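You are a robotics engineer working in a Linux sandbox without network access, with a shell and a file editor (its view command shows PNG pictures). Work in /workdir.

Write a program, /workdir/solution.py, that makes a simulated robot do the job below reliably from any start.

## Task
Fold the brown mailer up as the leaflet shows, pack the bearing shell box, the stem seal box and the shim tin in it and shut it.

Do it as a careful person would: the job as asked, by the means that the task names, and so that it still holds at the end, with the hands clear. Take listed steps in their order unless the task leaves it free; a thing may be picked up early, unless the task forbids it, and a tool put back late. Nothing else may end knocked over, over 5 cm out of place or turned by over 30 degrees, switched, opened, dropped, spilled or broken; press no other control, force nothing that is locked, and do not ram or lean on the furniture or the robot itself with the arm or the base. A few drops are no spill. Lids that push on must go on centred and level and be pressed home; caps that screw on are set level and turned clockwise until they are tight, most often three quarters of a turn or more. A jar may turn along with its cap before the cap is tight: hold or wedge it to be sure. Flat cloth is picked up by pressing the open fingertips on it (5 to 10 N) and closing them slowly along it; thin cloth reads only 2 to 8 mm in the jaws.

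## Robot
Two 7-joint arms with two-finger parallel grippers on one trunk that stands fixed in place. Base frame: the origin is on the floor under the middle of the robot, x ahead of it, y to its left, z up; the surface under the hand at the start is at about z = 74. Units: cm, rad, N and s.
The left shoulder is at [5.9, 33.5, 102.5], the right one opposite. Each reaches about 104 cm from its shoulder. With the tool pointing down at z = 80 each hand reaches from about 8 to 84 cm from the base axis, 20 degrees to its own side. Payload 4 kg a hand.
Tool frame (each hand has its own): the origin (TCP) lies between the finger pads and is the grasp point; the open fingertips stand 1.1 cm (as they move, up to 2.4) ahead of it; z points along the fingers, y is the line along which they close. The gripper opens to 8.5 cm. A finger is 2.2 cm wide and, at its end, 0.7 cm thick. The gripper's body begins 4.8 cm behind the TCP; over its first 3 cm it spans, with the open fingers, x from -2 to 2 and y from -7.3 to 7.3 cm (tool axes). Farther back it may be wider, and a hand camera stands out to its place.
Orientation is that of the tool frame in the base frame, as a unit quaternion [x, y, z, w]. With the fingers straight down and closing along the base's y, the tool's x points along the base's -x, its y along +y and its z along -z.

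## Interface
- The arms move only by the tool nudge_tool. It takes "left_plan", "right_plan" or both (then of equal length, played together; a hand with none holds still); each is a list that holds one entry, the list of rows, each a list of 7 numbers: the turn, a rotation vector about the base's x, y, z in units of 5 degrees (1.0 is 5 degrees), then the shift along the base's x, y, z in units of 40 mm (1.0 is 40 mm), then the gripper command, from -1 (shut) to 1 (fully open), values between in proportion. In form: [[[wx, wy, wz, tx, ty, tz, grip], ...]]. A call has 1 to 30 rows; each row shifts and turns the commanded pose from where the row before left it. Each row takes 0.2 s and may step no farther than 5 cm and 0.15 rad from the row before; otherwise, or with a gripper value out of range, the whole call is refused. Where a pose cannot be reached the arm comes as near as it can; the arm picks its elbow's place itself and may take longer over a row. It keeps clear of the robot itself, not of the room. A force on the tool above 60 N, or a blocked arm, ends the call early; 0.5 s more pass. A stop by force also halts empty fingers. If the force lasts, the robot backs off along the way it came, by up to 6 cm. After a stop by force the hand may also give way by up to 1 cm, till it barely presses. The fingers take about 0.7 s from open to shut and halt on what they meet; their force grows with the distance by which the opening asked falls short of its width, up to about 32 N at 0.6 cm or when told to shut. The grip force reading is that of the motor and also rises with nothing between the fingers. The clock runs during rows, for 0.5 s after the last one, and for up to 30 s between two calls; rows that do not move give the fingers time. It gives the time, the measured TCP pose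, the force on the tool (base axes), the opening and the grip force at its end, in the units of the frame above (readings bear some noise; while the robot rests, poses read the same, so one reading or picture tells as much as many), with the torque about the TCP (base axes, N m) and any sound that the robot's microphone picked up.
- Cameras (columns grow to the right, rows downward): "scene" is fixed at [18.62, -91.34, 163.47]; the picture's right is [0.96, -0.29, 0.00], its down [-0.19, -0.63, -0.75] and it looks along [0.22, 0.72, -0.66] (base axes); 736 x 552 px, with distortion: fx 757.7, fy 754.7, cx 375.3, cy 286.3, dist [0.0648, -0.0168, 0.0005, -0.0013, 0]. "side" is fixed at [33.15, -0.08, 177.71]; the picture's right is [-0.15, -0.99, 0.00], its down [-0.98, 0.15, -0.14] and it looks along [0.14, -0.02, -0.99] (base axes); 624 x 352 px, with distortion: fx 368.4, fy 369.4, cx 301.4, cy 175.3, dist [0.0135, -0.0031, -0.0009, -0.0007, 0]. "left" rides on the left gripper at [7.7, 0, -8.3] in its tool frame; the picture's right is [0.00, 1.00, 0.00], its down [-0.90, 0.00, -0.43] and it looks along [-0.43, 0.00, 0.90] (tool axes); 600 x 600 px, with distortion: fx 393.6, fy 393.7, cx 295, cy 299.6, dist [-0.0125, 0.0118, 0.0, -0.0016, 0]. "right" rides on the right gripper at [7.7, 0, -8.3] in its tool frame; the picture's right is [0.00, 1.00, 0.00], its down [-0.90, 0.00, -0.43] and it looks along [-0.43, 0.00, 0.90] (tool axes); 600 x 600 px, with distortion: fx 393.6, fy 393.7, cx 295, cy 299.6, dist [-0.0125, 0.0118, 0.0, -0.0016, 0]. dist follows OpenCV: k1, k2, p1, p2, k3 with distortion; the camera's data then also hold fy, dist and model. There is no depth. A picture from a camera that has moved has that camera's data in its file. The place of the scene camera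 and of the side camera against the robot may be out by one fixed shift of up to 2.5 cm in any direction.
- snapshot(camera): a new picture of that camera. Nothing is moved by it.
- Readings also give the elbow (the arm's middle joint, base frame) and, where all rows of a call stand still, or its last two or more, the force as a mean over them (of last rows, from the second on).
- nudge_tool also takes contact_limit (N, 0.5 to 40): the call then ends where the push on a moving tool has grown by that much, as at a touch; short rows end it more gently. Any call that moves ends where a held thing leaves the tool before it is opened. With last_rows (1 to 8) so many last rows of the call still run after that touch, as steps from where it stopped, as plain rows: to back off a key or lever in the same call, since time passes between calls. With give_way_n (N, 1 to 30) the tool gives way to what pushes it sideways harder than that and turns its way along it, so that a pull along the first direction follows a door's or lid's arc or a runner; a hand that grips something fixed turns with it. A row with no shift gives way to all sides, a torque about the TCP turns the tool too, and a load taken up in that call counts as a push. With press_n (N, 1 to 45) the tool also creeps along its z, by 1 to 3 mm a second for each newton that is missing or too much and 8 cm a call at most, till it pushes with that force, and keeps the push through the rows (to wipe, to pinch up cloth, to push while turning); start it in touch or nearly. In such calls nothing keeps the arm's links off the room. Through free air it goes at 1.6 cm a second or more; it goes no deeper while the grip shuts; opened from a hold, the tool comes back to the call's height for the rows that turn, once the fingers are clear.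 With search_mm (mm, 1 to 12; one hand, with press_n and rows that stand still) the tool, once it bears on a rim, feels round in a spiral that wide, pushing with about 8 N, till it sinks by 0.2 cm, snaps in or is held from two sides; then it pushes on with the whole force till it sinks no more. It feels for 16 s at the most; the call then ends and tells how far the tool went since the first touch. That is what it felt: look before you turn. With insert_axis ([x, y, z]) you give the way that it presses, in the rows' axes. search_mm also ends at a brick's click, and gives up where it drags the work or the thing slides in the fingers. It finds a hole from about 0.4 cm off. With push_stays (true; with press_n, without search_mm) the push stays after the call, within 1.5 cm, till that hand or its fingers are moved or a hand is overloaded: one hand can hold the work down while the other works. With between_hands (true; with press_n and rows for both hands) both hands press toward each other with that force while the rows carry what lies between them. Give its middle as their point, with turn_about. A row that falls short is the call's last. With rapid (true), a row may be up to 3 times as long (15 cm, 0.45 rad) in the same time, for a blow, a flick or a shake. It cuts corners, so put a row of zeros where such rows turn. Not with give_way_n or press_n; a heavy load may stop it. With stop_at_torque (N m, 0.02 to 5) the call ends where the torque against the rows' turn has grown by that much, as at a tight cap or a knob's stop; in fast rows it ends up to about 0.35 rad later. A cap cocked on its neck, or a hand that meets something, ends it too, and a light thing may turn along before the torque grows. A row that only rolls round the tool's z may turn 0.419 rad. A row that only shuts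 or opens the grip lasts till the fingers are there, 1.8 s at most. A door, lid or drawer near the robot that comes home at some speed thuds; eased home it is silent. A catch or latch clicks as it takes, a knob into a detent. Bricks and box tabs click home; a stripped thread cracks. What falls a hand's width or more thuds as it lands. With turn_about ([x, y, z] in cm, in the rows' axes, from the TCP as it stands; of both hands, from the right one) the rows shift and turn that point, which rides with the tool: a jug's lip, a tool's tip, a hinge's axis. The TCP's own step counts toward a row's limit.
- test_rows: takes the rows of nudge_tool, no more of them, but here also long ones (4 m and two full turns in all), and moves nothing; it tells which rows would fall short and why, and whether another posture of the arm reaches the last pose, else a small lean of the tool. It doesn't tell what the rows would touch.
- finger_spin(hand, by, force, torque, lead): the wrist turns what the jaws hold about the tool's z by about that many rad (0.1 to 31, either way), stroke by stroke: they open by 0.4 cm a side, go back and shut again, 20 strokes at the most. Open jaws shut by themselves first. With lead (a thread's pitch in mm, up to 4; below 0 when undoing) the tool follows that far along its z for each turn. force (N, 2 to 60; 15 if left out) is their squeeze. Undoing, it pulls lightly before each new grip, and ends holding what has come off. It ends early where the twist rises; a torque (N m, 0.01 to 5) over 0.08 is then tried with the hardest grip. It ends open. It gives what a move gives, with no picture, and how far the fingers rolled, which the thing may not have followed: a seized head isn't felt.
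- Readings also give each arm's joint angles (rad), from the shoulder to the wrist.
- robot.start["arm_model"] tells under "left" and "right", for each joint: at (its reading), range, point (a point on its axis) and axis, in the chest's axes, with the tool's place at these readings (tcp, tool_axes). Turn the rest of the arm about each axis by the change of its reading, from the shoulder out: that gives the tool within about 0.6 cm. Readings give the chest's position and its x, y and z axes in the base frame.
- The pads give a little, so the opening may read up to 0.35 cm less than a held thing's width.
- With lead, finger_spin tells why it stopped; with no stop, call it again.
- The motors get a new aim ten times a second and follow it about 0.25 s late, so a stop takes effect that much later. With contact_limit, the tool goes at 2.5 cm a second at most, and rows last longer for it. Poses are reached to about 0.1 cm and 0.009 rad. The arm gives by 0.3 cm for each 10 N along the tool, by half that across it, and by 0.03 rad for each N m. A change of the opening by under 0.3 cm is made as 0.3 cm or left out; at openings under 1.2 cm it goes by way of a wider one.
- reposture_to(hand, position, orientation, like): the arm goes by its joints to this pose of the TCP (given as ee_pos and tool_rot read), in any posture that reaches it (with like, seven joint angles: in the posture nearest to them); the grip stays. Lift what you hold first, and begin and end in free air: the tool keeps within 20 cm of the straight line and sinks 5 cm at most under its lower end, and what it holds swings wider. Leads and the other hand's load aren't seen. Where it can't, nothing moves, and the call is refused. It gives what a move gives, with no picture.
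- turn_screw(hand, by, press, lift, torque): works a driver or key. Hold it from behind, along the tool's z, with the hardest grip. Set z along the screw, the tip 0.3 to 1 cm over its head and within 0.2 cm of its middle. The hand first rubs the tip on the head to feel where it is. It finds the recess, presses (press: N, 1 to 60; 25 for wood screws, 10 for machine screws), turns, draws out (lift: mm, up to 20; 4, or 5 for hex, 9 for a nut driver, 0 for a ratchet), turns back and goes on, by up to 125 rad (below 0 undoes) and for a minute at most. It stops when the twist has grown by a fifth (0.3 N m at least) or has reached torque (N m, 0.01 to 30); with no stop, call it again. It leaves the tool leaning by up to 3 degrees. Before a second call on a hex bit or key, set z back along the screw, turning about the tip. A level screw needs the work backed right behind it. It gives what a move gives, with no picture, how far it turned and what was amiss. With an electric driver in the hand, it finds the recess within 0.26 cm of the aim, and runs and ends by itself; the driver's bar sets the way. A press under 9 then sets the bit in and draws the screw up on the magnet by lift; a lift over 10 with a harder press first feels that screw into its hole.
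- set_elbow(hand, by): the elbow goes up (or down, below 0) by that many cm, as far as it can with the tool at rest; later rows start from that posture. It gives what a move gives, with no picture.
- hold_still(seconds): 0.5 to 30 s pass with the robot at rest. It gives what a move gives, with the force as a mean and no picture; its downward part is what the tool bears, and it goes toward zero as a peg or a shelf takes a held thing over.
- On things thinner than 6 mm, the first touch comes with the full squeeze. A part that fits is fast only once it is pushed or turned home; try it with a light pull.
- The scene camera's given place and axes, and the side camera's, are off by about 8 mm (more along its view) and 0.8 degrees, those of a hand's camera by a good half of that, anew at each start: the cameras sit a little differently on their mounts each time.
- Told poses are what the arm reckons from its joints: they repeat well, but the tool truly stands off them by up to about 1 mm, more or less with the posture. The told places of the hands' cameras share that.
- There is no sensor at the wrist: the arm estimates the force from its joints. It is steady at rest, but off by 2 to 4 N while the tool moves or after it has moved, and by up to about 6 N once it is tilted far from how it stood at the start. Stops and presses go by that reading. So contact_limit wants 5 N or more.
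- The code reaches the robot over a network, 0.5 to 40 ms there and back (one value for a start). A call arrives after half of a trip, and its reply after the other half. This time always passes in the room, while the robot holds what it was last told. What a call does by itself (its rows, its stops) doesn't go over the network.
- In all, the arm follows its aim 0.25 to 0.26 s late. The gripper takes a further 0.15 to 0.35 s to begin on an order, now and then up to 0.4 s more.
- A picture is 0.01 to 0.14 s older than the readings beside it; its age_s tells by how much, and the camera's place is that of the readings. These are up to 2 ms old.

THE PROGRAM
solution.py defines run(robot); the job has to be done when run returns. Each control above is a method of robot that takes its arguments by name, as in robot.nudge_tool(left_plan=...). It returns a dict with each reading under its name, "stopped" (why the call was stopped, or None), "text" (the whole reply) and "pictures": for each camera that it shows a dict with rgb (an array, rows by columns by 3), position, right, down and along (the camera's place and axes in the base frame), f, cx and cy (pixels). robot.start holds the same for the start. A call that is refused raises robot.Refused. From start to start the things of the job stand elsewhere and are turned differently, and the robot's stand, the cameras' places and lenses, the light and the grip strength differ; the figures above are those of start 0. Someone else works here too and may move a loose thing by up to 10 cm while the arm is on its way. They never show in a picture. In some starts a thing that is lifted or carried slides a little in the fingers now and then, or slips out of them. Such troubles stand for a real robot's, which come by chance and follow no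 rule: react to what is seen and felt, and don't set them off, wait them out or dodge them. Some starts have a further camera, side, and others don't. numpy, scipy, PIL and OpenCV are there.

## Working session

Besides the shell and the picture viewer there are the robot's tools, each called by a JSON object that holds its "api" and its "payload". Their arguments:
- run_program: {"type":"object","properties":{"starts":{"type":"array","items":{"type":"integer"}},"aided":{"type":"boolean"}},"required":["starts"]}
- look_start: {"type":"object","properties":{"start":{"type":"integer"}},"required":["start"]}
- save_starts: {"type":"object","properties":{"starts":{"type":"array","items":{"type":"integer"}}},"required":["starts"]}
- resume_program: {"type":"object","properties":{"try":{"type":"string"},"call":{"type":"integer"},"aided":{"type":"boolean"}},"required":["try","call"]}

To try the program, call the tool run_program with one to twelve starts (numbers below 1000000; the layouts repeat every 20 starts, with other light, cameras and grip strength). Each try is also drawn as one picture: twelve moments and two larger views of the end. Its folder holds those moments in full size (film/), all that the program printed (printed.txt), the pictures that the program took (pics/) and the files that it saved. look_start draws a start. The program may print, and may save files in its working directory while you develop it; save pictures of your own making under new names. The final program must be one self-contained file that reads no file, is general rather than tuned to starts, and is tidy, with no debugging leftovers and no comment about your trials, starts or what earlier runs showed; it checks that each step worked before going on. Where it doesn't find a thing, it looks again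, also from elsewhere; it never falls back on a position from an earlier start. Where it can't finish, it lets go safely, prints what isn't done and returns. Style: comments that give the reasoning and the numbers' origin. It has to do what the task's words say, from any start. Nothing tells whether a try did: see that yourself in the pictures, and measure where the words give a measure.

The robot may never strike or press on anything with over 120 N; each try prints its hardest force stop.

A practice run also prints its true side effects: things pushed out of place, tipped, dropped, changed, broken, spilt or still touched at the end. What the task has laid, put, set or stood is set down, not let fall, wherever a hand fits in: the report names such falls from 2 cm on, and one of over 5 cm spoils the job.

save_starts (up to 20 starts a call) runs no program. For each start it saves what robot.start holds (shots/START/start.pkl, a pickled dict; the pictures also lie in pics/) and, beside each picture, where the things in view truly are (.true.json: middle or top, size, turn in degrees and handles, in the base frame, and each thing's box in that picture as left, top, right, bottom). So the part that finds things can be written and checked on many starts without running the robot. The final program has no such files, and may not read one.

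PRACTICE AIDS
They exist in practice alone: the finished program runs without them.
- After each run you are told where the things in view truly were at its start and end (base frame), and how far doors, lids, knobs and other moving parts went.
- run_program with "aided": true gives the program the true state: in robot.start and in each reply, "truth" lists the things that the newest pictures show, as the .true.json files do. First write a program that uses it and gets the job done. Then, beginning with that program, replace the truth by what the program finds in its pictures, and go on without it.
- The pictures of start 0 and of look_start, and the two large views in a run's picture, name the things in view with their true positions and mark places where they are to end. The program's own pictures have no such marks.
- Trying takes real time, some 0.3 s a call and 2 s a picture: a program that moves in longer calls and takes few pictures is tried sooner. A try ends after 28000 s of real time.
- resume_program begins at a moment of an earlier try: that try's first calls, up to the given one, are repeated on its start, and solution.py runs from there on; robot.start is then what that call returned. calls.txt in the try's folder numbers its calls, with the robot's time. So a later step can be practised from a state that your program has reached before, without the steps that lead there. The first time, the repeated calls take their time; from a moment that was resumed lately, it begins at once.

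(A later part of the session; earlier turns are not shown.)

View /workdir/dev/a.png

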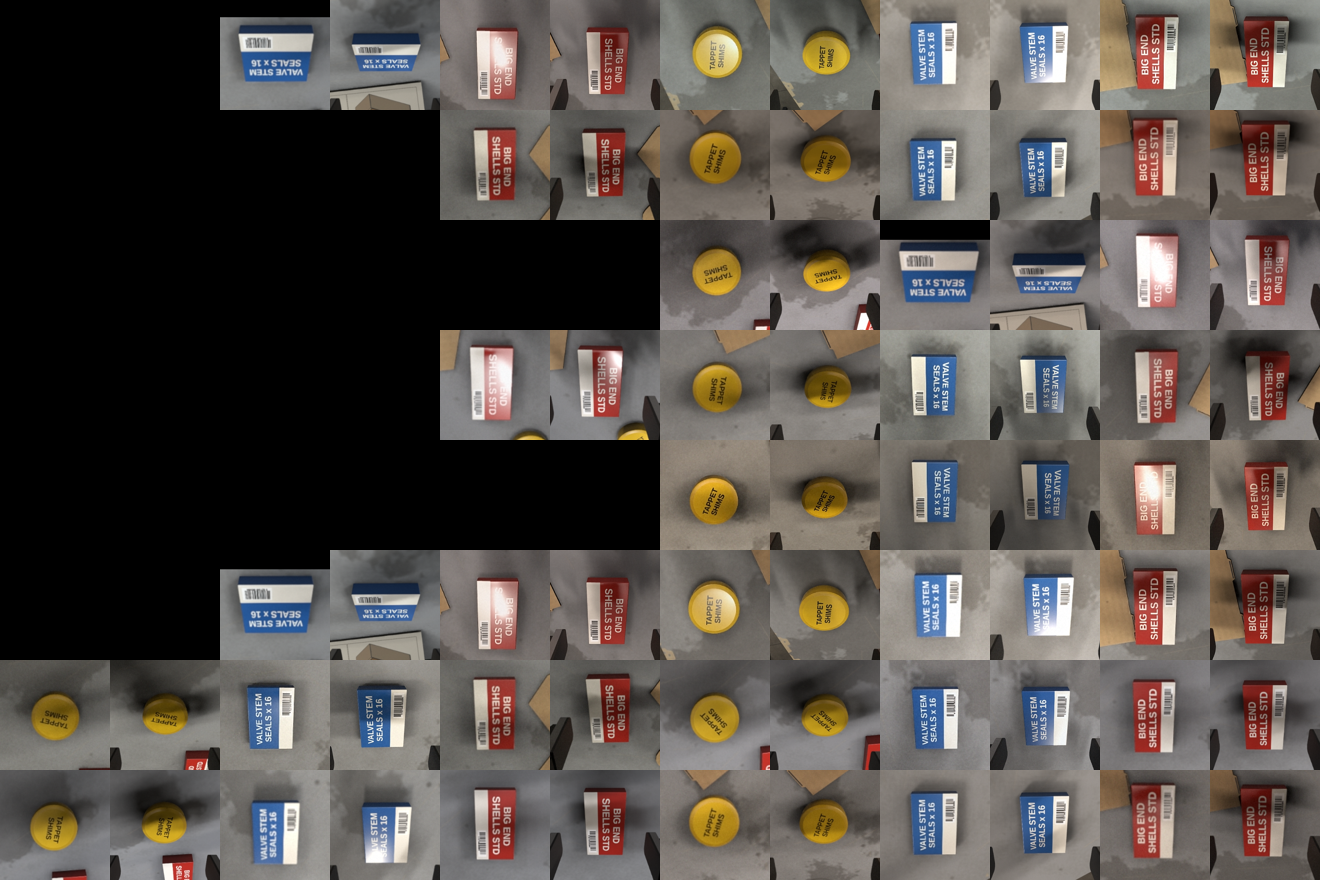

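```bash
cd /workdir; ls; ls dev src; wc -l src/*; cat src/a_motion.py
```

```text
__pycache__
dev
pics
runs
shots
solution.py
src
start0
dev:
a.png
b.png
c_job_v1.py
c_job_v2.py
c_job_v3.py
c_job_v4.py
c_job_v5.py
common.py
dry.py
edge.py
grip.py
kin.py
lay.py
lib0.py
lib1.py
log.sh
mk.sh
ortho.py
scenes0.png
scenes1.png
sh2.py
sheet.py
summ.py
t1.py
top.py
top2.py

src:
a_motion.py
b_sight.py
c_job.py
z_dev.py
  242 src/a_motion.py
   37 src/b_sight.py
  636 src/c_job.py
   91 src/z_dev.py
 1006 total
import re

import cv2
import numpy as np
from scipy.spatial.transform import Rotation

LEFT, RIGHT = 1, -1              # a hand is named by the sign of y on its side
NAME = {LEFT: 'left', RIGHT: 'right'}
TABLE = 74.0
TIP = 2.41                       # the shut fingertips stand this far ahead of the TCP
SHUT, OPEN = 0.0, 8.5
X, Y, Z = np.eye(3)


class Failed(Exception):
    """A step could not be done or did not hold."""


def vec(*v):
    return np.array(v, float)


def sin(deg):
    return np.sin(np.radians(deg))


def cos(deg):
    return np.cos(np.radians(deg))


def turn(axis, deg):
    return Rotation.from_rotvec(np.radians(deg) * np.asarray(axis, float)).as_matrix()


def leaning(lean_x, lean_y):
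    return Rotation.from_rotvec(np.radians([-lean_y, lean_x, 0])).as_matrix()


def attitude(yaw, lean_x=0.0, lean_y=0.0):
    """Tool axes of a hand that points down, is turned by yaw (0: its camera faces the robot)
    and then leans its wrist by so many degrees towards +x and +y."""
    return leaning(lean_x, lean_y) @ turn(Z, yaw) @ np.diag([-1.0, 1.0, -1.0])


def attitude_angles(axes, hand):
    """Inverse of attitude(). The wrist's range is a full turn about 130 degrees inwards."""
    up = -axes[:, 2]
    flat = max(np.hypot(up[0], up[1]), 1e-9)
    lean = np.degrees(np.arctan2(flat, up[2])) * up[:2] / flat
    camera = leaning(*lean).T @ axes[:, 0]
    yaw = np.degrees(np.arctan2(-camera[1], -camera[0]))
    return vec((yaw - 130 * hand + 180) % 360 - 180 + 130 * hand, *lean)


class Pose:
    """Where the shut fingertips are (or would be), the tool's axes and the jaws' opening."""

    def __init__(self, tip, axes, gap=SHUT):
        self.tip, self.axes, self.gap = np.array(tip, float), axes, gap

    def shifted(self, by):
        return Pose(self.tip + by, self.axes, self.gap)

    def backed(self, by):
        return self.shifted(-by * self.axes[:, 2])

    def opened(self, gap):
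        return Pose(self.tip, self.axes, gap)

    def turned(self, point, axis, deg):
        rot = turn(axis, deg)
        return Pose(point + rot @ (self.tip - point), rot @ self.axes, self.gap)

    def mirrored(self, side):
        """Poses are written for the left side; this gives them for the side asked."""
        flip = np.diag([1.0, side, 1.0])
        return Pose(flip @ self.tip, flip @ self.axes @ flip, self.gap)


def pose(x, y, z, yaw=0.0, lean_x=0.0, lean_y=0.0, gap=SHUT):
    return Pose((x, y, z), attitude(yaw, lean_x, lean_y), gap)


class Frame:
    """A place on the table: origin on the table top, turned by yaw about the vertical."""

    def __init__(self, x, y, yaw, z=TABLE):
        self.origin, self.yaw, self.rot = vec(x, y, z), yaw, turn(Z, yaw)

    def point(self, p):
        return self.origin + np.asarray(p, float) @ self.rot.T

    def local(self, p):
        return (np.asarray(p, float) - self.origin) @ self.rot

    def __call__(self, p, side=LEFT):
        p = p.mirrored(side)
        return Pose(self.point(p.tip), self.rot @ p.axes, p.gap)


# Corners of the shut fingertips in tool axes: 2.2 by 1.5 cm at the end, 2.7 thick from 0.6 cm up.
TIP_CORNERS = np.array([(x, s * y, z) for x in (-1.1, 1.1) for s in (-1, 1) for y, z in ((.75, 0), (1.35, -.6))])


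def touching(point, normal, axes):
    """The pose at which the shut fingertips just touch a card whose middle plane passes through point."""
    return Pose(point + normal * (.15 + np.max(-TIP_CORNERS @ axes.T @ normal)), axes)


def astride(point, normal, axes, across, stop=None):
    """One finger touches the card at point. The other, which lies from it in the direction across,
    is opened till its pad is at stop along that direction."""
    corners = np.vstack([TIP_CORNERS, [(-1.1, 0, 0), (1.1, 0, 0)]]) @ axes.T
    tip = point + normal * (.15 + np.max(-corners[corners @ across < .1 + 1.1 * abs(axes[:, 0] @ across)] @ normal))
    gap = 0.0 if stop is None else stop - tip @ across
    return Pose(tip + gap / 2 * across, axes, gap).backed(-shortening(gap))


def shortening(gap):
    """The fingers swing on links, so their tips draw back as they open: 1.3 cm when fully open."""
    return 1.3 * (gap / OPEN) ** 2.5


def from_shoulder(hand, point):
    return point - vec(5.9, 33.5 * hand, 102.5)


def stretch(hand, p):
    """From the shoulder to the wrist, which is 33.4 cm behind the fingertips (arm_model)."""
    return np.linalg.norm(from_shoulder(hand, p.backed(33.4).tip))


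class Arms:
    """Turns lists of poses into rows for nudge_tool and keeps track of what was commanded."""

    def __init__(self, robot):
        self.robot, self.reply = robot, robot.start
        self.heard, self.holding = '', {}
        self.aim = {hand: self.measured(hand) for hand in NAME}

    def read(self, hand, what):
        return np.array(self.reply[NAME[hand] + '_' + what], float)

    def gap(self, hand):
        return float(self.read(hand, 'finger_gap'))

    def measured(self, hand, gap=None):
        axes = Rotation.from_quat(self.read(hand, 'tool_rot')).as_matrix()
        if gap is None:
            gap = min(OPEN, self.gap(hand)) if self.gap(hand) > .6 else SHUT
        return Pose(self.read(hand, 'ee_pos') + TIP * axes[:, 2], axes, gap)

    def rows(self, plans, step, swing):
        """Cuts the legs between the poses into rows; gives them and the pose that each ends at."""
        rows, ends = {hand: [] for hand in plans}, {hand: [self.aim[hand]] for hand in plans}
        for i in range(max(len(plan) for plan in plans.values())):
            legs = {}
            for hand, plan in plans.items():
                goal = plan[min(i, len(plan) - 1)]
                start, end = (np.r_[p.tip, attitude_angles(p.axes, hand)] for p in (ends[hand][-1], goal))
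                legs[hand] = start, end - start, goal.gap
            count = max(max(np.linalg.norm(d[:3]) / step, np.linalg.norm(d[3:]) / swing) for _, d, _ in legs.values())
            count = max(1, int(np.ceil(count - 1e-6)))
            for hand, (start, change, gap) in legs.items():
                for k in range(1, count + 1):
                    old, new = ends[hand][-1], pose(*(start + change * k / count), gap)
                    spin = Rotation.from_matrix(new.axes @ old.axes.T).as_rotvec()
                    shift = new.backed(TIP).tip - old.backed(TIP).tip
                    rows[hand].append(np.r_[np.degrees(spin) / 5, shift / 4, 2 * gap / OPEN - 1].tolist())
                    ends[hand].append(new)
        return rows, {hand: poses[1:] for hand, poses in ends.items()}

    def move(self, plans, step=3.0, swing=7.0, **options):
        """Takes each hand through its poses, all in step, at most step cm and swing degrees a row
        (0.2 s). Returns whether the move was cut short by a touch."""
        grazed = 0
        while plans:
            rows, ends = self.rows(plans, step, swing)
            done = min(30, *(len(r) for r in rows.values()))
            done = min(done, D.chunk)  #D
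            self.reply = self.robot.nudge_tool(
                **{NAME[hand] + '_plan': [rows[hand][:done]] for hand in plans}, **options)
            self.heard += ' '.join(re.findall(r'heard: (.*)', self.reply['text']))
            stop = self.reply['stopped'] or ''
            short = re.search(r'out of reach[^(]*?row (\d+)', self.reply['text'])
            for hand in plans:
                self.aim[hand] = ends[hand][done - 1]
                if stop or short or 'press_n' in options:
                    self.aim[hand] = self.measured(hand, self.aim[hand].gap)
            D.step(self, plans)  #D
            if short:
                # A row or two that graze a joint's limit do no harm; more means that the path is barred.
                done, grazed = int(short.group(1)), grazed + 1
                if grazed > 3:
                    raise Failed('a pose was out of reach')
            elif 'left the tool' in stop:
                print('  LEFT THE TOOL', stop, self.holding, [self.gap(h) for h in NAME]) if self.holding else 0  #D
                self.check_holds()
                # This is also told of jaws that were only shut on themselves.
                row = re.search(r'row (\d+)', stop)
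                done = int(row.group(1)) if row else done
            elif stop and 'contact_limit' in options:
                return True
            elif stop:
                raise Failed('a move was stopped: ' + stop)
            plans = {hand: poses[done:] for hand, poses in ends.items() if poses[done:]}
        self.check_holds()
        return False

    def check_holds(self):
        for hand, width in list(self.holding.items()):
            if self.gap(hand) < max(width / 2, width - .6):
                del self.holding[hand]
                raise Failed('the %s hand lost what it held' % NAME[hand])

    def go(self, hand, *poses, **options):
        return self.move({hand: list(poses)}, **options)

    def grip(self, hand, gap):
        self.holding.pop(hand, None)
        self.go(hand, *[self.aim[hand].opened(gap)] * 4)

    def take(self, hand, width):
        """Shuts the fingers and tells whether they have something of this width between them."""
        self.grip(hand, SHUT)
        if abs(self.gap(hand) - width) < min(.6, width / 2):
            self.holding[hand] = width
        return hand in self.holding

    def press(self, hand, newtons=24):
        """Bears down and keeps doing so while the other hand works."""
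        self.go(hand, *[self.aim[hand]] * 4, press_n=newtons, push_stays=True)

    def wait(self, seconds):
        self.reply = self.robot.hold_still(seconds=seconds)

    def unwind(self, hand, p):
        """Goes to p by the joints: elbow up and out, the wrist wound so that it can turn inwards."""
        self.reply = self.robot.reposture_to(
            hand=NAME[hand], position=p.backed(TIP).tip.tolist(),
            orientation=Rotation.from_matrix(p.axes).as_quat().tolist(), like=[-.35, .45, -.85, 1.5, .35, 1.35, 2.6])
        self.aim[hand] = self.measured(hand, self.aim[hand].gap)
```

```bash
cd /workdir; cat src/b_sight.py; cat src/z_dev.py; cat dev/mk.sh; cat dev/common.py
```

```text
# The blank, in its own frame: origin under the floor's middle, x towards the lid, y to the left.
HALF_X, HALF_Y = 6.15, 10.32     # the floor's creases
WALL = 6.92                      # from a floor crease to the wall's top
TOP = .69                        # the strip between a side's outer and inner wall
CARD = .3


def side(part, hand):
    return NAME[hand] + ' ' + part


class Item:
    def __init__(self, name, size, slot, lean=0.0, offset=0.0):
        self.name, self.size, self.slot, self.lean, self.offset = name, vec(*size), slot, lean, offset
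        self.round = size[0] == size[1]
        self.radius = size[0] / 2 if self.round else np.hypot(*size[:2]) / 2
        self.at = None


class Sight:
    def __init__(self, robot, arms):
        self.box = self.edge = None
        self.arms = arms
        self.angles = {'front': 0, 'left outer': 0, 'right outer': 0}
        self.items = [Item('shim tin', (5.3, 5.3, 1.6), (2.5, -5.8), lean=-15),
                      Item('stem seal box', (7, 5, 1.7), (1.9, 5.6), lean=-15),
                      Item('bearing shell box', (8.5, 4.6, 1.7), (-.3, 0), offset=3.1)]

    def gather(self): D.look(self, 'survey', NAME, {})
    def find_blank(self): self.edge = edge(self)
    def calibrate(self): self.known = np.array([i.at.origin for i in self.items] + [self.box.point((0, y, 0)) for y in (-25, 25)])
    def follow(self, hands, expected): self.angles.update(expected); D.look(self, 'look', hands, expected)
    def spot(self, item, hand): return D.spot(self, item, hand)
    def bare_spots(self):
        return [vec(x, y, TABLE) for x in np.arange(self.edge + 8, self.box.origin[0] + 25) for y in np.arange(self.known[:, 1].min() - 3, self.known[:, 1].max() + 3)]

# ---------------------------------------------------------------- dev aids
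import pickle
np.set_printoptions(precision=2,suppress=True,linewidth=200)
SHORT={'front wall':'F','back wall':'B','lid':'Lid','tuck flap':'T','left front ear':'lfe','right front ear':'rfe','left back ear':'lbe','right back ear':'rbe',
 'left outer wall':'lo','right outer wall':'ro','left wall top':'lt','right wall top':'rt','left inner wall':'li','right inner wall':'ri','left lid wing':'lw','right lid wing':'rw'}
LONG={'F':'front','B':'back','Lid':'lid','T':'flap',**{h[0]+k:h+' '+v for h in ('left','right') for k,v in (('fe','front ear'),('be','back ear'),('o','outer'),('t','top'),('i','inner'),('w','wing'))}}
class Dev:
    def __init__(s,robot):
        s.r=robot; s.chunk=30; s.fr=None; s.only=None; s.calls=-1; s.pics={}; s.th={}; s.fresh={}; s.last=robot.start; s.start=robot.start; s.Refused=robot.Refused; s.keep(robot.start)
    def keep(s,r):
        s.calls+=1; t=r.get('truth') or []
        if isinstance(t,dict): t=t['things']
        s.fresh={x['name']:x for x in t}; s.th.update(s.fresh); s.last={**s.last,**r}
        for l in r['text'].split('\n'):
            if not l.startswith(('time_s','left_','right_','chest','truth','left joints allow','right joints allow','stops so far','taken')) and 'as much as was asked' not in l and 'left the tool' not in l and r is not s.start:
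                print('  note:',l[:230])
        for h in ('left','right'):
            if r.get(h+'_elbow',[0,0,99])[2]<85: print('  LOW ELBOW',h,r[h+'_elbow'])
        return r
    def __getattr__(s,n):
        f=getattr(s.r,n)
        return lambda **kw: s.keep(f(**kw))
    def snap(s,n,c): s.pics[n]=s.snapshot(camera=c)['pictures'][c]; s.pics[n]['truth']=s.fresh; s.pics[n]['gap']=s.last.get(c+'_finger_gap')
    def ang(s):
        a={SHORT[k[13:]]:v['now'] for k,v in s.fresh.items() if 'now' in v}; m=s.fresh.get('brown mailer')
        if m and m['tilt']<2:
            f=Frame(m['centre'][0],m['centre'][1],m['yaw']+90)
            w=[s.where(n) for n in('left lid wing','right lid wing')]
            if 'B' not in a and w[0] is not None and w[1] is not None and abs(a.get('Lid',0))<3:
                p=f.local((w[0]+w[1])/2); a['b']=np.degrees(np.arctan2(p[2]-.15,p[0]-6.15))
        for n,k in (('left back ear','B'),('right back ear','B'),('left front ear','F'),('right front ear','F')):
            t=s.fresh.get('brown mailer '+n)
            if t and k not in a and m and m['tilt']<2:
                ax=np.array(t['axis']); ax=ax*np.sign(ax[2]); ax=ax@turn(Z,m['yaw']+90)
                a[k]=np.degrees(np.arctan2(ax[2],ax[0]*(1 if k=='B' else -1))); a.pop('b',None)
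        return a
    def frame(s):
        m=s.th['brown mailer']; a=m['yaw']+90
        for n,sg in (('front wall',1),('back wall',1),('left outer wall',0),('right outer wall',0)):
            t=s.fresh.get('brown mailer '+n)
            if t:
                b=np.degrees(np.arctan2(t['axis'][1],t['axis'][0])); b=(b-a+45)%90-45+a; a=(a+b)/2; break
        return Frame(m['centre'][0],m['centre'][1],a)
    def show(s,tag,fr=None,only=None):
        m=s.fresh.get('brown mailer'); w=''
        if m: w='%s %.0f t%s'%(np.array(m['centre'])-[0,0,74] if fr is None else fr.local(m['centre']),m['yaw']+90-(fr.yaw if fr else 0),m['tilt'])
        print(tag,'t=%.0f'%s.last['time_s'],w,' '.join('%s=%.0f'%(k,v) for k,v in sorted(s.ang().items()) if abs(v)>=1.5 and (not s.only or k in s.only)),
              '| L',np.round(s.last['left_ft_force']).astype(int),'R',np.round(s.last['right_ft_force']).astype(int))
    def step(s,arms,plans):
        if s.chunk<30:
            h=list(plans)[0]; s.show('  %s g%.2f/%.2f'%(s.fr.local(arms.aim[h].tip).round(1),arms.gap(h),arms.aim[h].gap),s.fr)
    def watch(s,fr,n=30): s.fr=fr; s.chunk=n
    def where(s,n):
        t=s.fresh.get('brown mailer '+n); return None if t is None else np.array(t['centre'])
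    def mark(s,t): print('--',t)
    def look(s,j,tag,hands,expected):
        import sys
        who=sys._getframe(2).f_code.co_name; who=sys._getframe(3).f_code.co_name if who=='look' else who
        fresh={}; tag='%03d_%s_'%(len(s.pics),who)
        for h in hands:
            s.snap(tag+NAME[h][0],NAME[h]); fresh.update(s.fresh)
        s.fresh=fresh
        for h in hands: s.pics[tag+NAME[h][0]].update(truth=fresh,expected=dict(j.angles),before=None if j.box is None else (*j.box.origin[:2],j.box.yaw),hands={k:(j.arms.measured(k).tip,j.arms.measured(k).axes,j.arms.gap(k)) for k in NAME})
        j.box=s.frame(); a=s.ang()
        j.angles.update({LONG[k]:v for k,v in a.items() if k in LONG and v<175})
        for i in j.items:
            t=s.th.get(i.name)
            if t: i.at=Frame(*t['centre'][:2],t['yaw'])
        if len(hands)>1 and who!='survey': s.show('== '+tag); print('     joints',j.arms.read(LEFT,'joint angles'),j.arms.read(RIGHT,'joint angles'),'call',s.calls)
    def spot(s,j,i,h):
        n='%03d_%s'%(len(s.pics),i.name); s.snap(n,NAME[h]); t=s.fresh.get(i.name); s.pics[n]['hand']=h
        if t: i.at=Frame(*t['centre'][:2],t['yaw'])
        else: print('  UNSEEN',i.name)
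        return True
    def save(s): pickle.dump(s.pics,open('probe.pkl','wb'))
def run(robot):
    global D
    import sys,traceback
    out=sys.stdout; sys.stdout=open('log.txt','w',buffering=1)
    D=Dev(robot)
    try: test(Job(D))
    except Failed as e: print('FAILED',e); D.show('at fail')
    except Exception: print(traceback.format_exc()[-500:])
    finally:
        sys.stdout.close(); sys.stdout=out; D.save()
        print(''.join([l[:150] for l in open('log.txt') if 'joints' not in l][-1:]))
EDGES={(41,2,-15):30.5,(55,-7,3):42.5,(49,-10,9):35,(37,2,-20):24.5,(53,-15,21):39.7,(55,-3,-9):40.5,(56,2,8):40.2,(47,0,14):31.2,(49,3,2):29.8,(47,0,15.2):34.4,(38,-15,15):24.6,(42,-12,21):30,(45,-22,-7):30.1,(56,7,-9):40.2,(46,-3,-9):34.5,(54,0,-27):40.4,(49,6,34):35.3,(47,-8,-19):35.3,(42,-8,25):24.3,(45,-11,12):35.5}
def edge(j): return EDGES[min(EDGES,key=lambda k:np.linalg.norm(np.r_[j.box.origin[:2],j.box.yaw]-k))]
def resume(j,**a):
    j.sight.angles.update(a); D.look(j.sight,'start',NAME,{}); j.goal=j.box; j.flat_route=j.route=[]
#!/bin/bash
cd /workdir; cat src/a_*.py src/b_*.py src/c_*.py src/z_dev.py - 2>/dev/null > solution.py; python3 -m py_compile solution.py
import pickle,numpy as np,cv2,json,glob
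from PIL import Image
def proj(p,P):
    q=P-p['position']; x=q@p['right'];y=q@p['down'];z=np.maximum(q@p['along'],1e-3)
    x=x/z;y=y/z;k1,k2,p1,p2,k3=p['dist'];r2=np.minimum(x*x+y*y,3)
    f=1+k1*r2+k2*r2*r2
    xd=x*f+2*p1*x*y+p2*(r2+2*x*x); yd=y*f+p1*(r2+2*y*y)+2*p2*x*y
    return p['f']*xd+p['cx'],p['fy']*yd+p['cy']
def truth(s):
    th={}
    for f in glob.glob(f'/workdir/shots/{s}/pics/*.true.json'):
        for t in json.load(open(f))['things']: th[t['name']]=t
    return th
def start(s): return pickle.load(open(f'/workdir/shots/{s}/start.pkl','rb'))
def frame(th):
    c=np.array(th['brown mailer']['centre'])
    l=np.array(th['brown mailer left inner wall']['centre'])-np.array(th['brown mailer right inner wall']['centre'])
    return c[0],c[1],np.degrees(np.arctan2(-l[0],l[1]))
def lastrun(): return sorted(glob.glob('/workdir/runs/*'))[-1]
```

```bash
cd /workdir; sed -n 1,330p src/c_job.py
```

```text
def way(angle):
    """The direction in the x-z plane at this angle above +x."""
    return vec(cos(angle), 0, sin(angle))


def distance_to(p, x_range, half_y):
    return np.hypot(max(x_range[0] - p[0], p[0] - x_range[1], 0), max(abs(p[1]) - half_y, 0))


def bearing(hand, point):
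    out = from_shoulder(hand, point)
    return np.degrees(np.arctan2(out[1], out[0]))


def front_hold(y, lean, angle):
    """The fingers on both faces of the front wall, which stands at this angle, down to half its height."""
    return pose(-HALF_X, y, 3.5, 90, 0, lean).turned(vec(-HALF_X, 0, CARD / 2), Y, angle - 90)


def on_back_ear(tilt, angle):
    """The pinch on the left back ear while the blank is tipped about its right edge by tilt and the
    back wall stands at angle. The ear's own crease is bent so that the hand keeps off the table."""
    along, camera = -vec(sin(25), cos(25), 0), vec(cos(25), -sin(25), 0)
    grasp = Pose((9.8, 11.7, CARD / 2), np.c_[camera, np.cross(along, camera), along])
    flex = np.interp(angle, (0, 50, 90, 120, 155), (0, 15, 0, -10, -36))
    return (grasp.turned(vec(0, 10, CARD / 2), X, flex).turned(vec(HALF_X, 0, CARD / 2), Y, -angle)
            .turned(vec(0, -25, 0), X, tilt))


def on_side_wall(slant, wall, roll, lean=0.0, outer=None, out=4.0):
    """One finger touches the inner wall, out cm from its crease, when the outer wall stands at wall and
    the two creases of its top add up to roll. The other finger is opened to y = outer."""
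    def across(angle):
        return vec(0, cos(angle), sin(angle))

    axes, normal = attitude(0, -slant, lean), across(wall + roll - 90)
    point = vec(slant / 8 - 1.6, HALF_Y, CARD / 2) + WALL * across(wall) + TOP * across(wall + roll / 2)
    point += out * across(wall + roll)
    finger = touching(point, normal, axes)
    if wall + roll > 180:
        finger = Pose(point + normal * CARD / 2 + 1.1 * sin(slant) * Z, axes)
    gap = 0 if outer is None else outer - finger.tip[1]
    return finger.shifted(gap / 2 * Y).backed(-shortening(gap)).opened(gap)


class Hold:
    """A way to take a thing: the width between the jaws and the hand's pose in the thing's frame."""

    def __init__(self, frame, width, lean, offset):
        self.frame, self.width = frame, width
        far = lean < -20
        self.pose = pose(-offset, 0, .9 if far else .35, 0, lean, gap=min(width + 2.4, OPEN))
        self.pose = self.pose.backed(-shortening(width) * far)

    def at(self, frame=None, height=0.0):
        return (frame or self.frame)(self.pose).shifted(height * Z)


class Job:
    def __init__(self, robot):
        self.arms = Arms(robot)
        self.sight = Sight(robot, self.arms)
        self.items = self.sight.items
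        self.goal = self.station = self.back_hand = self.flat_route = self.route = self.holder = None
        self.latched = set()

    @property
    def box(self):
        return self.sight.box

    @property
    def angles(self):
        return self.sight.angles

    # ---------------------------------------------------------------- looking and planning

    def rest(self, hand):
        x, y = self.box.origin[:2]
        return pose(max(x - 7, 36), y + 20 * hand, TABLE + 27, 0, 0, 22 * hand)

    def clear(self, *hands):
        self.arms.move({hand: [self.rest(hand)] for hand in hands or NAME})

    def look(self, *hands, **expected):
        self.clear(*hands)
        self.sight.follow(hands or tuple(NAME), expected)

    def survey(self):
        arms, sight = self.arms, self.sight
        for hand in NAME:
            arms.unwind(hand, pose(46, 24 * hand, TABLE + 28))
        for p in (pose(36, 22, TABLE + 28, 0, 5), pose(56, 28, TABLE + 28, 0, -20)):
            arms.move({hand: [p.mirrored(hand)] for hand in NAME})
            sight.gather()
        sight.find_blank()
        middle = Frame(*self.box.origin[:2], 0)
        arms.move({hand: [middle(pose(0, 17, 22, 90), hand)] for hand in NAME})
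        sight.gather()
        self.clear()
        sight.gather()
        sight.calibrate()

    def overhang_missing(self):
        return self.box.point((-HALF_X - WALL, 4 * np.sign(self.box.yaw), 0))[0] - (self.sight.edge - 2.2)

    def plan(self):
        x, y, yaw = *self.box.origin[:2], self.box.yaw
        dragged = x - max(self.overhang_missing(), 0)
        path = [on_back_ear(20, 0).backed(9).shifted(8 * Z)] + [on_back_ear(0, a) for a in range(50, 156, 15)]
        options = []
        for hand in NAME:
            for turned in hand * np.arange(-4, 36, 2):
                for along in (dragged, x + 2):
                    reach = [stretch(hand, Frame(along, y, turned)(p, hand)) for p in path]
                    miss = max(32 - min(reach), max(reach) - 70, 0)
                    options.append((10 * miss + abs(turned - yaw) + along - dragged, hand, along, turned))
        _, self.back_hand, along, turned = min(options)
        self.station = Frame(along, y, turned)
        self.goal = Frame(max(45, self.sight.edge + 9), np.clip(y, -8, 2), 0)
        marks = vec(x, y, yaw), vec(dragged, y, yaw), vec(along, y, turned)
        self.flat_route = [Frame(*p) for a, b in zip(marks, marks[1:]) for p in np.linspace(a, b, 6)]
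        self.route = [Frame(*p) for drift in (vec(0, 0, 3 * self.back_hand), vec(-2, 0, -9 * self.back_hand))
                      for p in np.linspace(marks[2] + drift, vec(*self.goal.origin[:2], 0), 6)]
        print('plan', marks, self.goal.origin, self.back_hand, min(options)[0])  #D

    # ---------------------------------------------------------------- the three things

    def hand_for(self, point):
        return LEFT if point[1] > self.box.origin[1] else RIGHT

    def holds(self, item, hand, far=False):
        """The ways in which the hand can take the item, the least turn of the wrist first."""
        (x, y, _), ahead = item.at.origin, bearing(hand, item.at.origin)
        if far:
            sides = [(t, w) for t, w in ((0, item.size[1]), (90, item.size[0])) if w < OPEN - 1]
            turns = [(0 if item.round else (item.at.yaw + t - ahead + 90) % 180 - 90, w) for t, w in sides]
            holds = [Hold(Frame(x, y, ahead + t), w, -35, 0) for t, w in sorted(turns, key=lambda t: abs(t[0]))]
        else:
            turns = (20, 90, 160) if item.round else [(hand * (item.at.yaw - ahead) + 5) % 180 - 5]
            holds = [Hold(Frame(x, y, ahead + hand * t), item.size[1], item.lean, item.offset) for t in turns]
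        return [h for h in holds if all(28 < stretch(hand, h.at(height=z)) < 71.5 for z in (0, 6))]

    def above(self, hand, p):
        while stretch(hand, p) > 70:
            p = p.shifted(-turn(Z, bearing(hand, p.tip)) @ X)
        return p

    def pick(self, item, far=False):
        arms, hand = self.arms, self.hand_for(item.at.origin)
        height = 17
        for _ in range(8):
            holds = self.holds(item, hand, far)
            if not holds:
                break
            before = item.at
            arms.go(hand, self.above(hand, holds[0].at(height=height)))
            if not self.sight.spot(item, hand):
                break
            if height > 6 or np.linalg.norm(item.at.origin - before.origin) > 1.5:
                height = 6
                continue
            hold = holds[0]
            twist = 0 if item.round else (item.at.yaw - before.yaw + 90) % 180 - 90
            hold.frame = Frame(*item.at.origin[:2], hold.frame.yaw + twist)
            arms.go(hand, hold.at(height=5), hold.at(height=2))
            if not arms.go(hand, hold.at(), step=.5, contact_limit=8) and arms.take(hand, hold.width):
                print('  picked', item.name, arms.gap(hand))  #D
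                return hand, hold
            arms.grip(hand, hold.pose.gap)
            arms.go(hand, arms.aim[hand].shifted(5 * Z))
            height = 17
        raise Failed('could not take the ' + item.name)

    def carry(self, hand, *poses):
        self.arms.go(hand, *[p.opened(SHUT) for p in poses], step=2.5, swing=6)

    def set_down(self, hand, hold, at, room):
        arms = self.arms
        self.carry(hand, hold.at(at, 2))
        touch = arms.go(hand, hold.at(at, -.1).opened(SHUT), step=.4, contact_limit=8)
        print('  set', touch, arms.aim[hand].tip - hold.at(at).tip, arms.gap(hand))  #D
        arms.grip(hand, min(hold.width + room, OPEN))

    def room_at(self, item, point):
        room = min([distance_to(f.local(point), (-6.3, 6.3), 25) for f in self.flat_route + self.route] +
                   [distance_to(f.local(point), (-13.1, 31.4), 15.8) + 1 for f in self.flat_route] +
                   [distance_to(f.local(point), (-7, 8), 15.8) for f in self.route] + [99]) - item.radius
        return min(room - 1, distance_to(self.goal.local(point), (6, 8), 15.3) - 13.5)

    def make_room(self, item):
        hand = self.hand_for(item.at.origin)
        far = not self.holds(item, hand)
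        if self.room_at(item, item.at.origin) > 0 and not far:
            return
        spots = []
        for point in self.sight.bare_spots():
            reach = np.linalg.norm(from_shoulder(hand, point)[:2])
            apart = min(np.linalg.norm(point - i.at.origin) for i in self.items if i is not item)
            if self.hand_for(point) == hand and 38 + 14 * far < reach < 66 and apart > 10:
                room = self.room_at(item, point)
                spots.append((min(room, 1.5) - .02 * np.linalg.norm(point - item.at.origin), *point[:2]))
        if not spots:
            return
        _, x, y = max(spots)
        print('park', item.name, item.at.origin, '->', x, y, self.room_at(item, vec(x, y, TABLE)))  #D
        to = Frame(x, y, bearing(hand, vec(x, y, TABLE)) + 20 * hand * (not far))
        hand, hold = self.pick(item, far)
        self.carry(hand, hold.at(height=2.8), hold.at(to, 2.8))
        self.set_down(hand, hold, to, 2.4)
        self.arms.go(hand, hold.at(to, 3), self.above(hand, hold.at(to, 12)))
        item.at = to
        self.sight.spot(item, hand)
        self.clear(hand)

    def pack(self, item):
        arms, box = self.arms, self.box
        hand, hold = self.pick(item)
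        x, y = item.slot
        if not y:
            y = np.mean([i.slot[1] - np.sign(i.slot[1]) * i.size[1] / 2 for i in self.items if i is not item])
        first = np.clip(y, -2, 2)

        def place(along, aside, yaw, z=TABLE):
            return Frame(*self.box.point((along, aside, 0))[:2], yaw, z)

        start = box.local(hold.frame.origin)
        path = [hold.at(height=2.8)]
        if start[0] > 0:
            path += [hold.at(place(along, max(hand * start[1], 27) * hand, hold.frame.yaw), 2.8) for along in (start[0], -2)]
        self.carry(hand, *path, hold.at(place(-2, 19 * hand, box.yaw), 2.8))
        self.look(-hand)
        box = self.box
        inside = place(x, first, box.yaw, TABLE + CARD)
        self.carry(hand, hold.at(place(-2, 16 * hand, box.yaw), 9.5), hold.at(inside, 9.2))
        self.set_down(hand, hold, inside, .7)
        if y != first:
            out = np.sign(y)

            def pushing(to, gap):
                p = pose(x, to - out * hold.width / 2, 1, 0, item.lean, 0, gap)
                p = p.turned(p.tip, p.axes[:, 0], -20 * out)
                return box(p.shifted(out * gap / 2 * p.axes[:, 1]).backed(-shortening(gap)))

            arms.go(hand, pushing(first + .7 * out, hold.width + .7), step=.5, swing=3)
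            arms.go(hand, pushing(y, 4.5), pushing(y - .4 * out, 4.5), step=.4)
        arms.go(hand, arms.aim[hand].shifted(10 * Z))
        item.at = place(x, y, box.yaw, TABLE + CARD)
        pushed = item.at.origin
        self.sight.spot(item, hand)
        self.look()
        item.slot = self.box.local(pushed)[:2]
        print('  in box', item.name, item.slot, self.box.local(item.at.origin), item.at.yaw - self.box.yaw)  #D

    # ---------------------------------------------------------------- holding the mailer

    def pinch_front(self, hand, y, lean, now, angle):
        arms, box = self.arms, self.box
        hold = front_hold(y, lean, now).opened(4.5)
        over = hold.backed(5)
        arms.go(hand, box(over.shifted(vec(-5, 0, 6)), hand), box(over, hand))
        if arms.go(hand, box(hold, hand), step=.5, contact_limit=10) or not arms.take(hand, CARD):
            raise Failed('the fingers missed the front wall')
        hold = front_hold(y, lean, angle)
        arms.go(hand, box(hold, hand), swing=3)
        self.holder = hand, arms.aim[hand]
        return hold

    def take_front(self, hand, y, lean, angle=None, to=None):
        """Pinches the front wall, sets it to angle and slides the mailer to the place asked."""
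        arms, box, now = self.arms, self.box, np.clip(self.angles['front'], 78, 89)
        angle = angle or now
        hold = self.pinch_front(hand, y, lean, now, angle)
        if to and (np.linalg.norm(to.origin - box.origin) > 1 or abs(to.yaw - box.yaw) > 2):
            lifted = hold.shifted(.4 * Z)
            arms.go(hand, box(lifted, hand), to(lifted, hand), to(hold, hand), step=1, swing=3)
            self.sight.box = box = to
            self.holder = hand, arms.aim[hand]
        self.look(-hand, front=angle)
        seen = self.box.local(box.origin)
        if abs(seen[0]) > .8 or abs(seen[1]) > 2 or abs(self.box.yaw - box.yaw) > 3:
            raise Failed('the mailer is not where the fingers should have brought it')
        self.sight.box = Frame(*box.point((0, -seen[1], 0))[:2], box.yaw)
        return front_hold(y + hand * seen[1], lean, angle)

    def let_go(self, hand):
        self.holder = None
        self.arms.grip(hand, 4)
        over = self.arms.aim[hand].backed(5)
        self.arms.go(hand, over, over.shifted(self.box.rot @ vec(-5, 0, 6)), self.rest(hand))

    def press_floor(self, hand, hold, newtons):
        """Puts the fingertips on the floor's far half and looks whether the blank is still there."""
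        arms, box = self.arms, self.box
        arms.go(hand, box(hold.backed(12), hand), box(hold.backed(.4), hand))
        arms.press(hand, newtons)
        self.look(-hand)
        if np.linalg.norm(self.box.origin - box.origin) > 1.5:
            raise Failed('the blank has been moved')

    # ---------------------------------------------------------------- folding

    def front_wall(self):
        arms = self.arms
        # The end of the wall that is nearer to the table's edge is lifted.
        end = 4 * np.sign(self.box.yaw)
        hand = LEFT if self.box.origin[1] < 0 else RIGHT
        holder = -hand
        lean = -20
        axes = attitude(90, lean)
        up, face = -axes[:, 2], vec(cos(lean), 0, -sin(lean))
        hinge = vec(-HALF_X, end * hand, CARD / 2)

        def pushing(angle, inside=0.0):
            along, outward = way(180 - angle), way(270 - angle)
            if angle < 90 + lean:
                p = Pose(hinge + WALL * along + .15 * outward - 2 * up + (inside - 1.35) * face, axes)
            else:
                p = touching(hinge + 5.2 * along, outward, axes)
            return self.box(p, hand)

        hold = pose(4, 2 - end * hand, CARD, 90, 10)
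        for _ in range(5):
            need = self.overhang_missing()
            if need < .4:
                break
            self.press_floor(holder, hold, 12)
            arms.go(holder, arms.aim[holder].shifted(-X * min(2 * need, 8)), step=.7, press_n=12)
            arms.go(holder, arms.aim[holder].backed(8))
```

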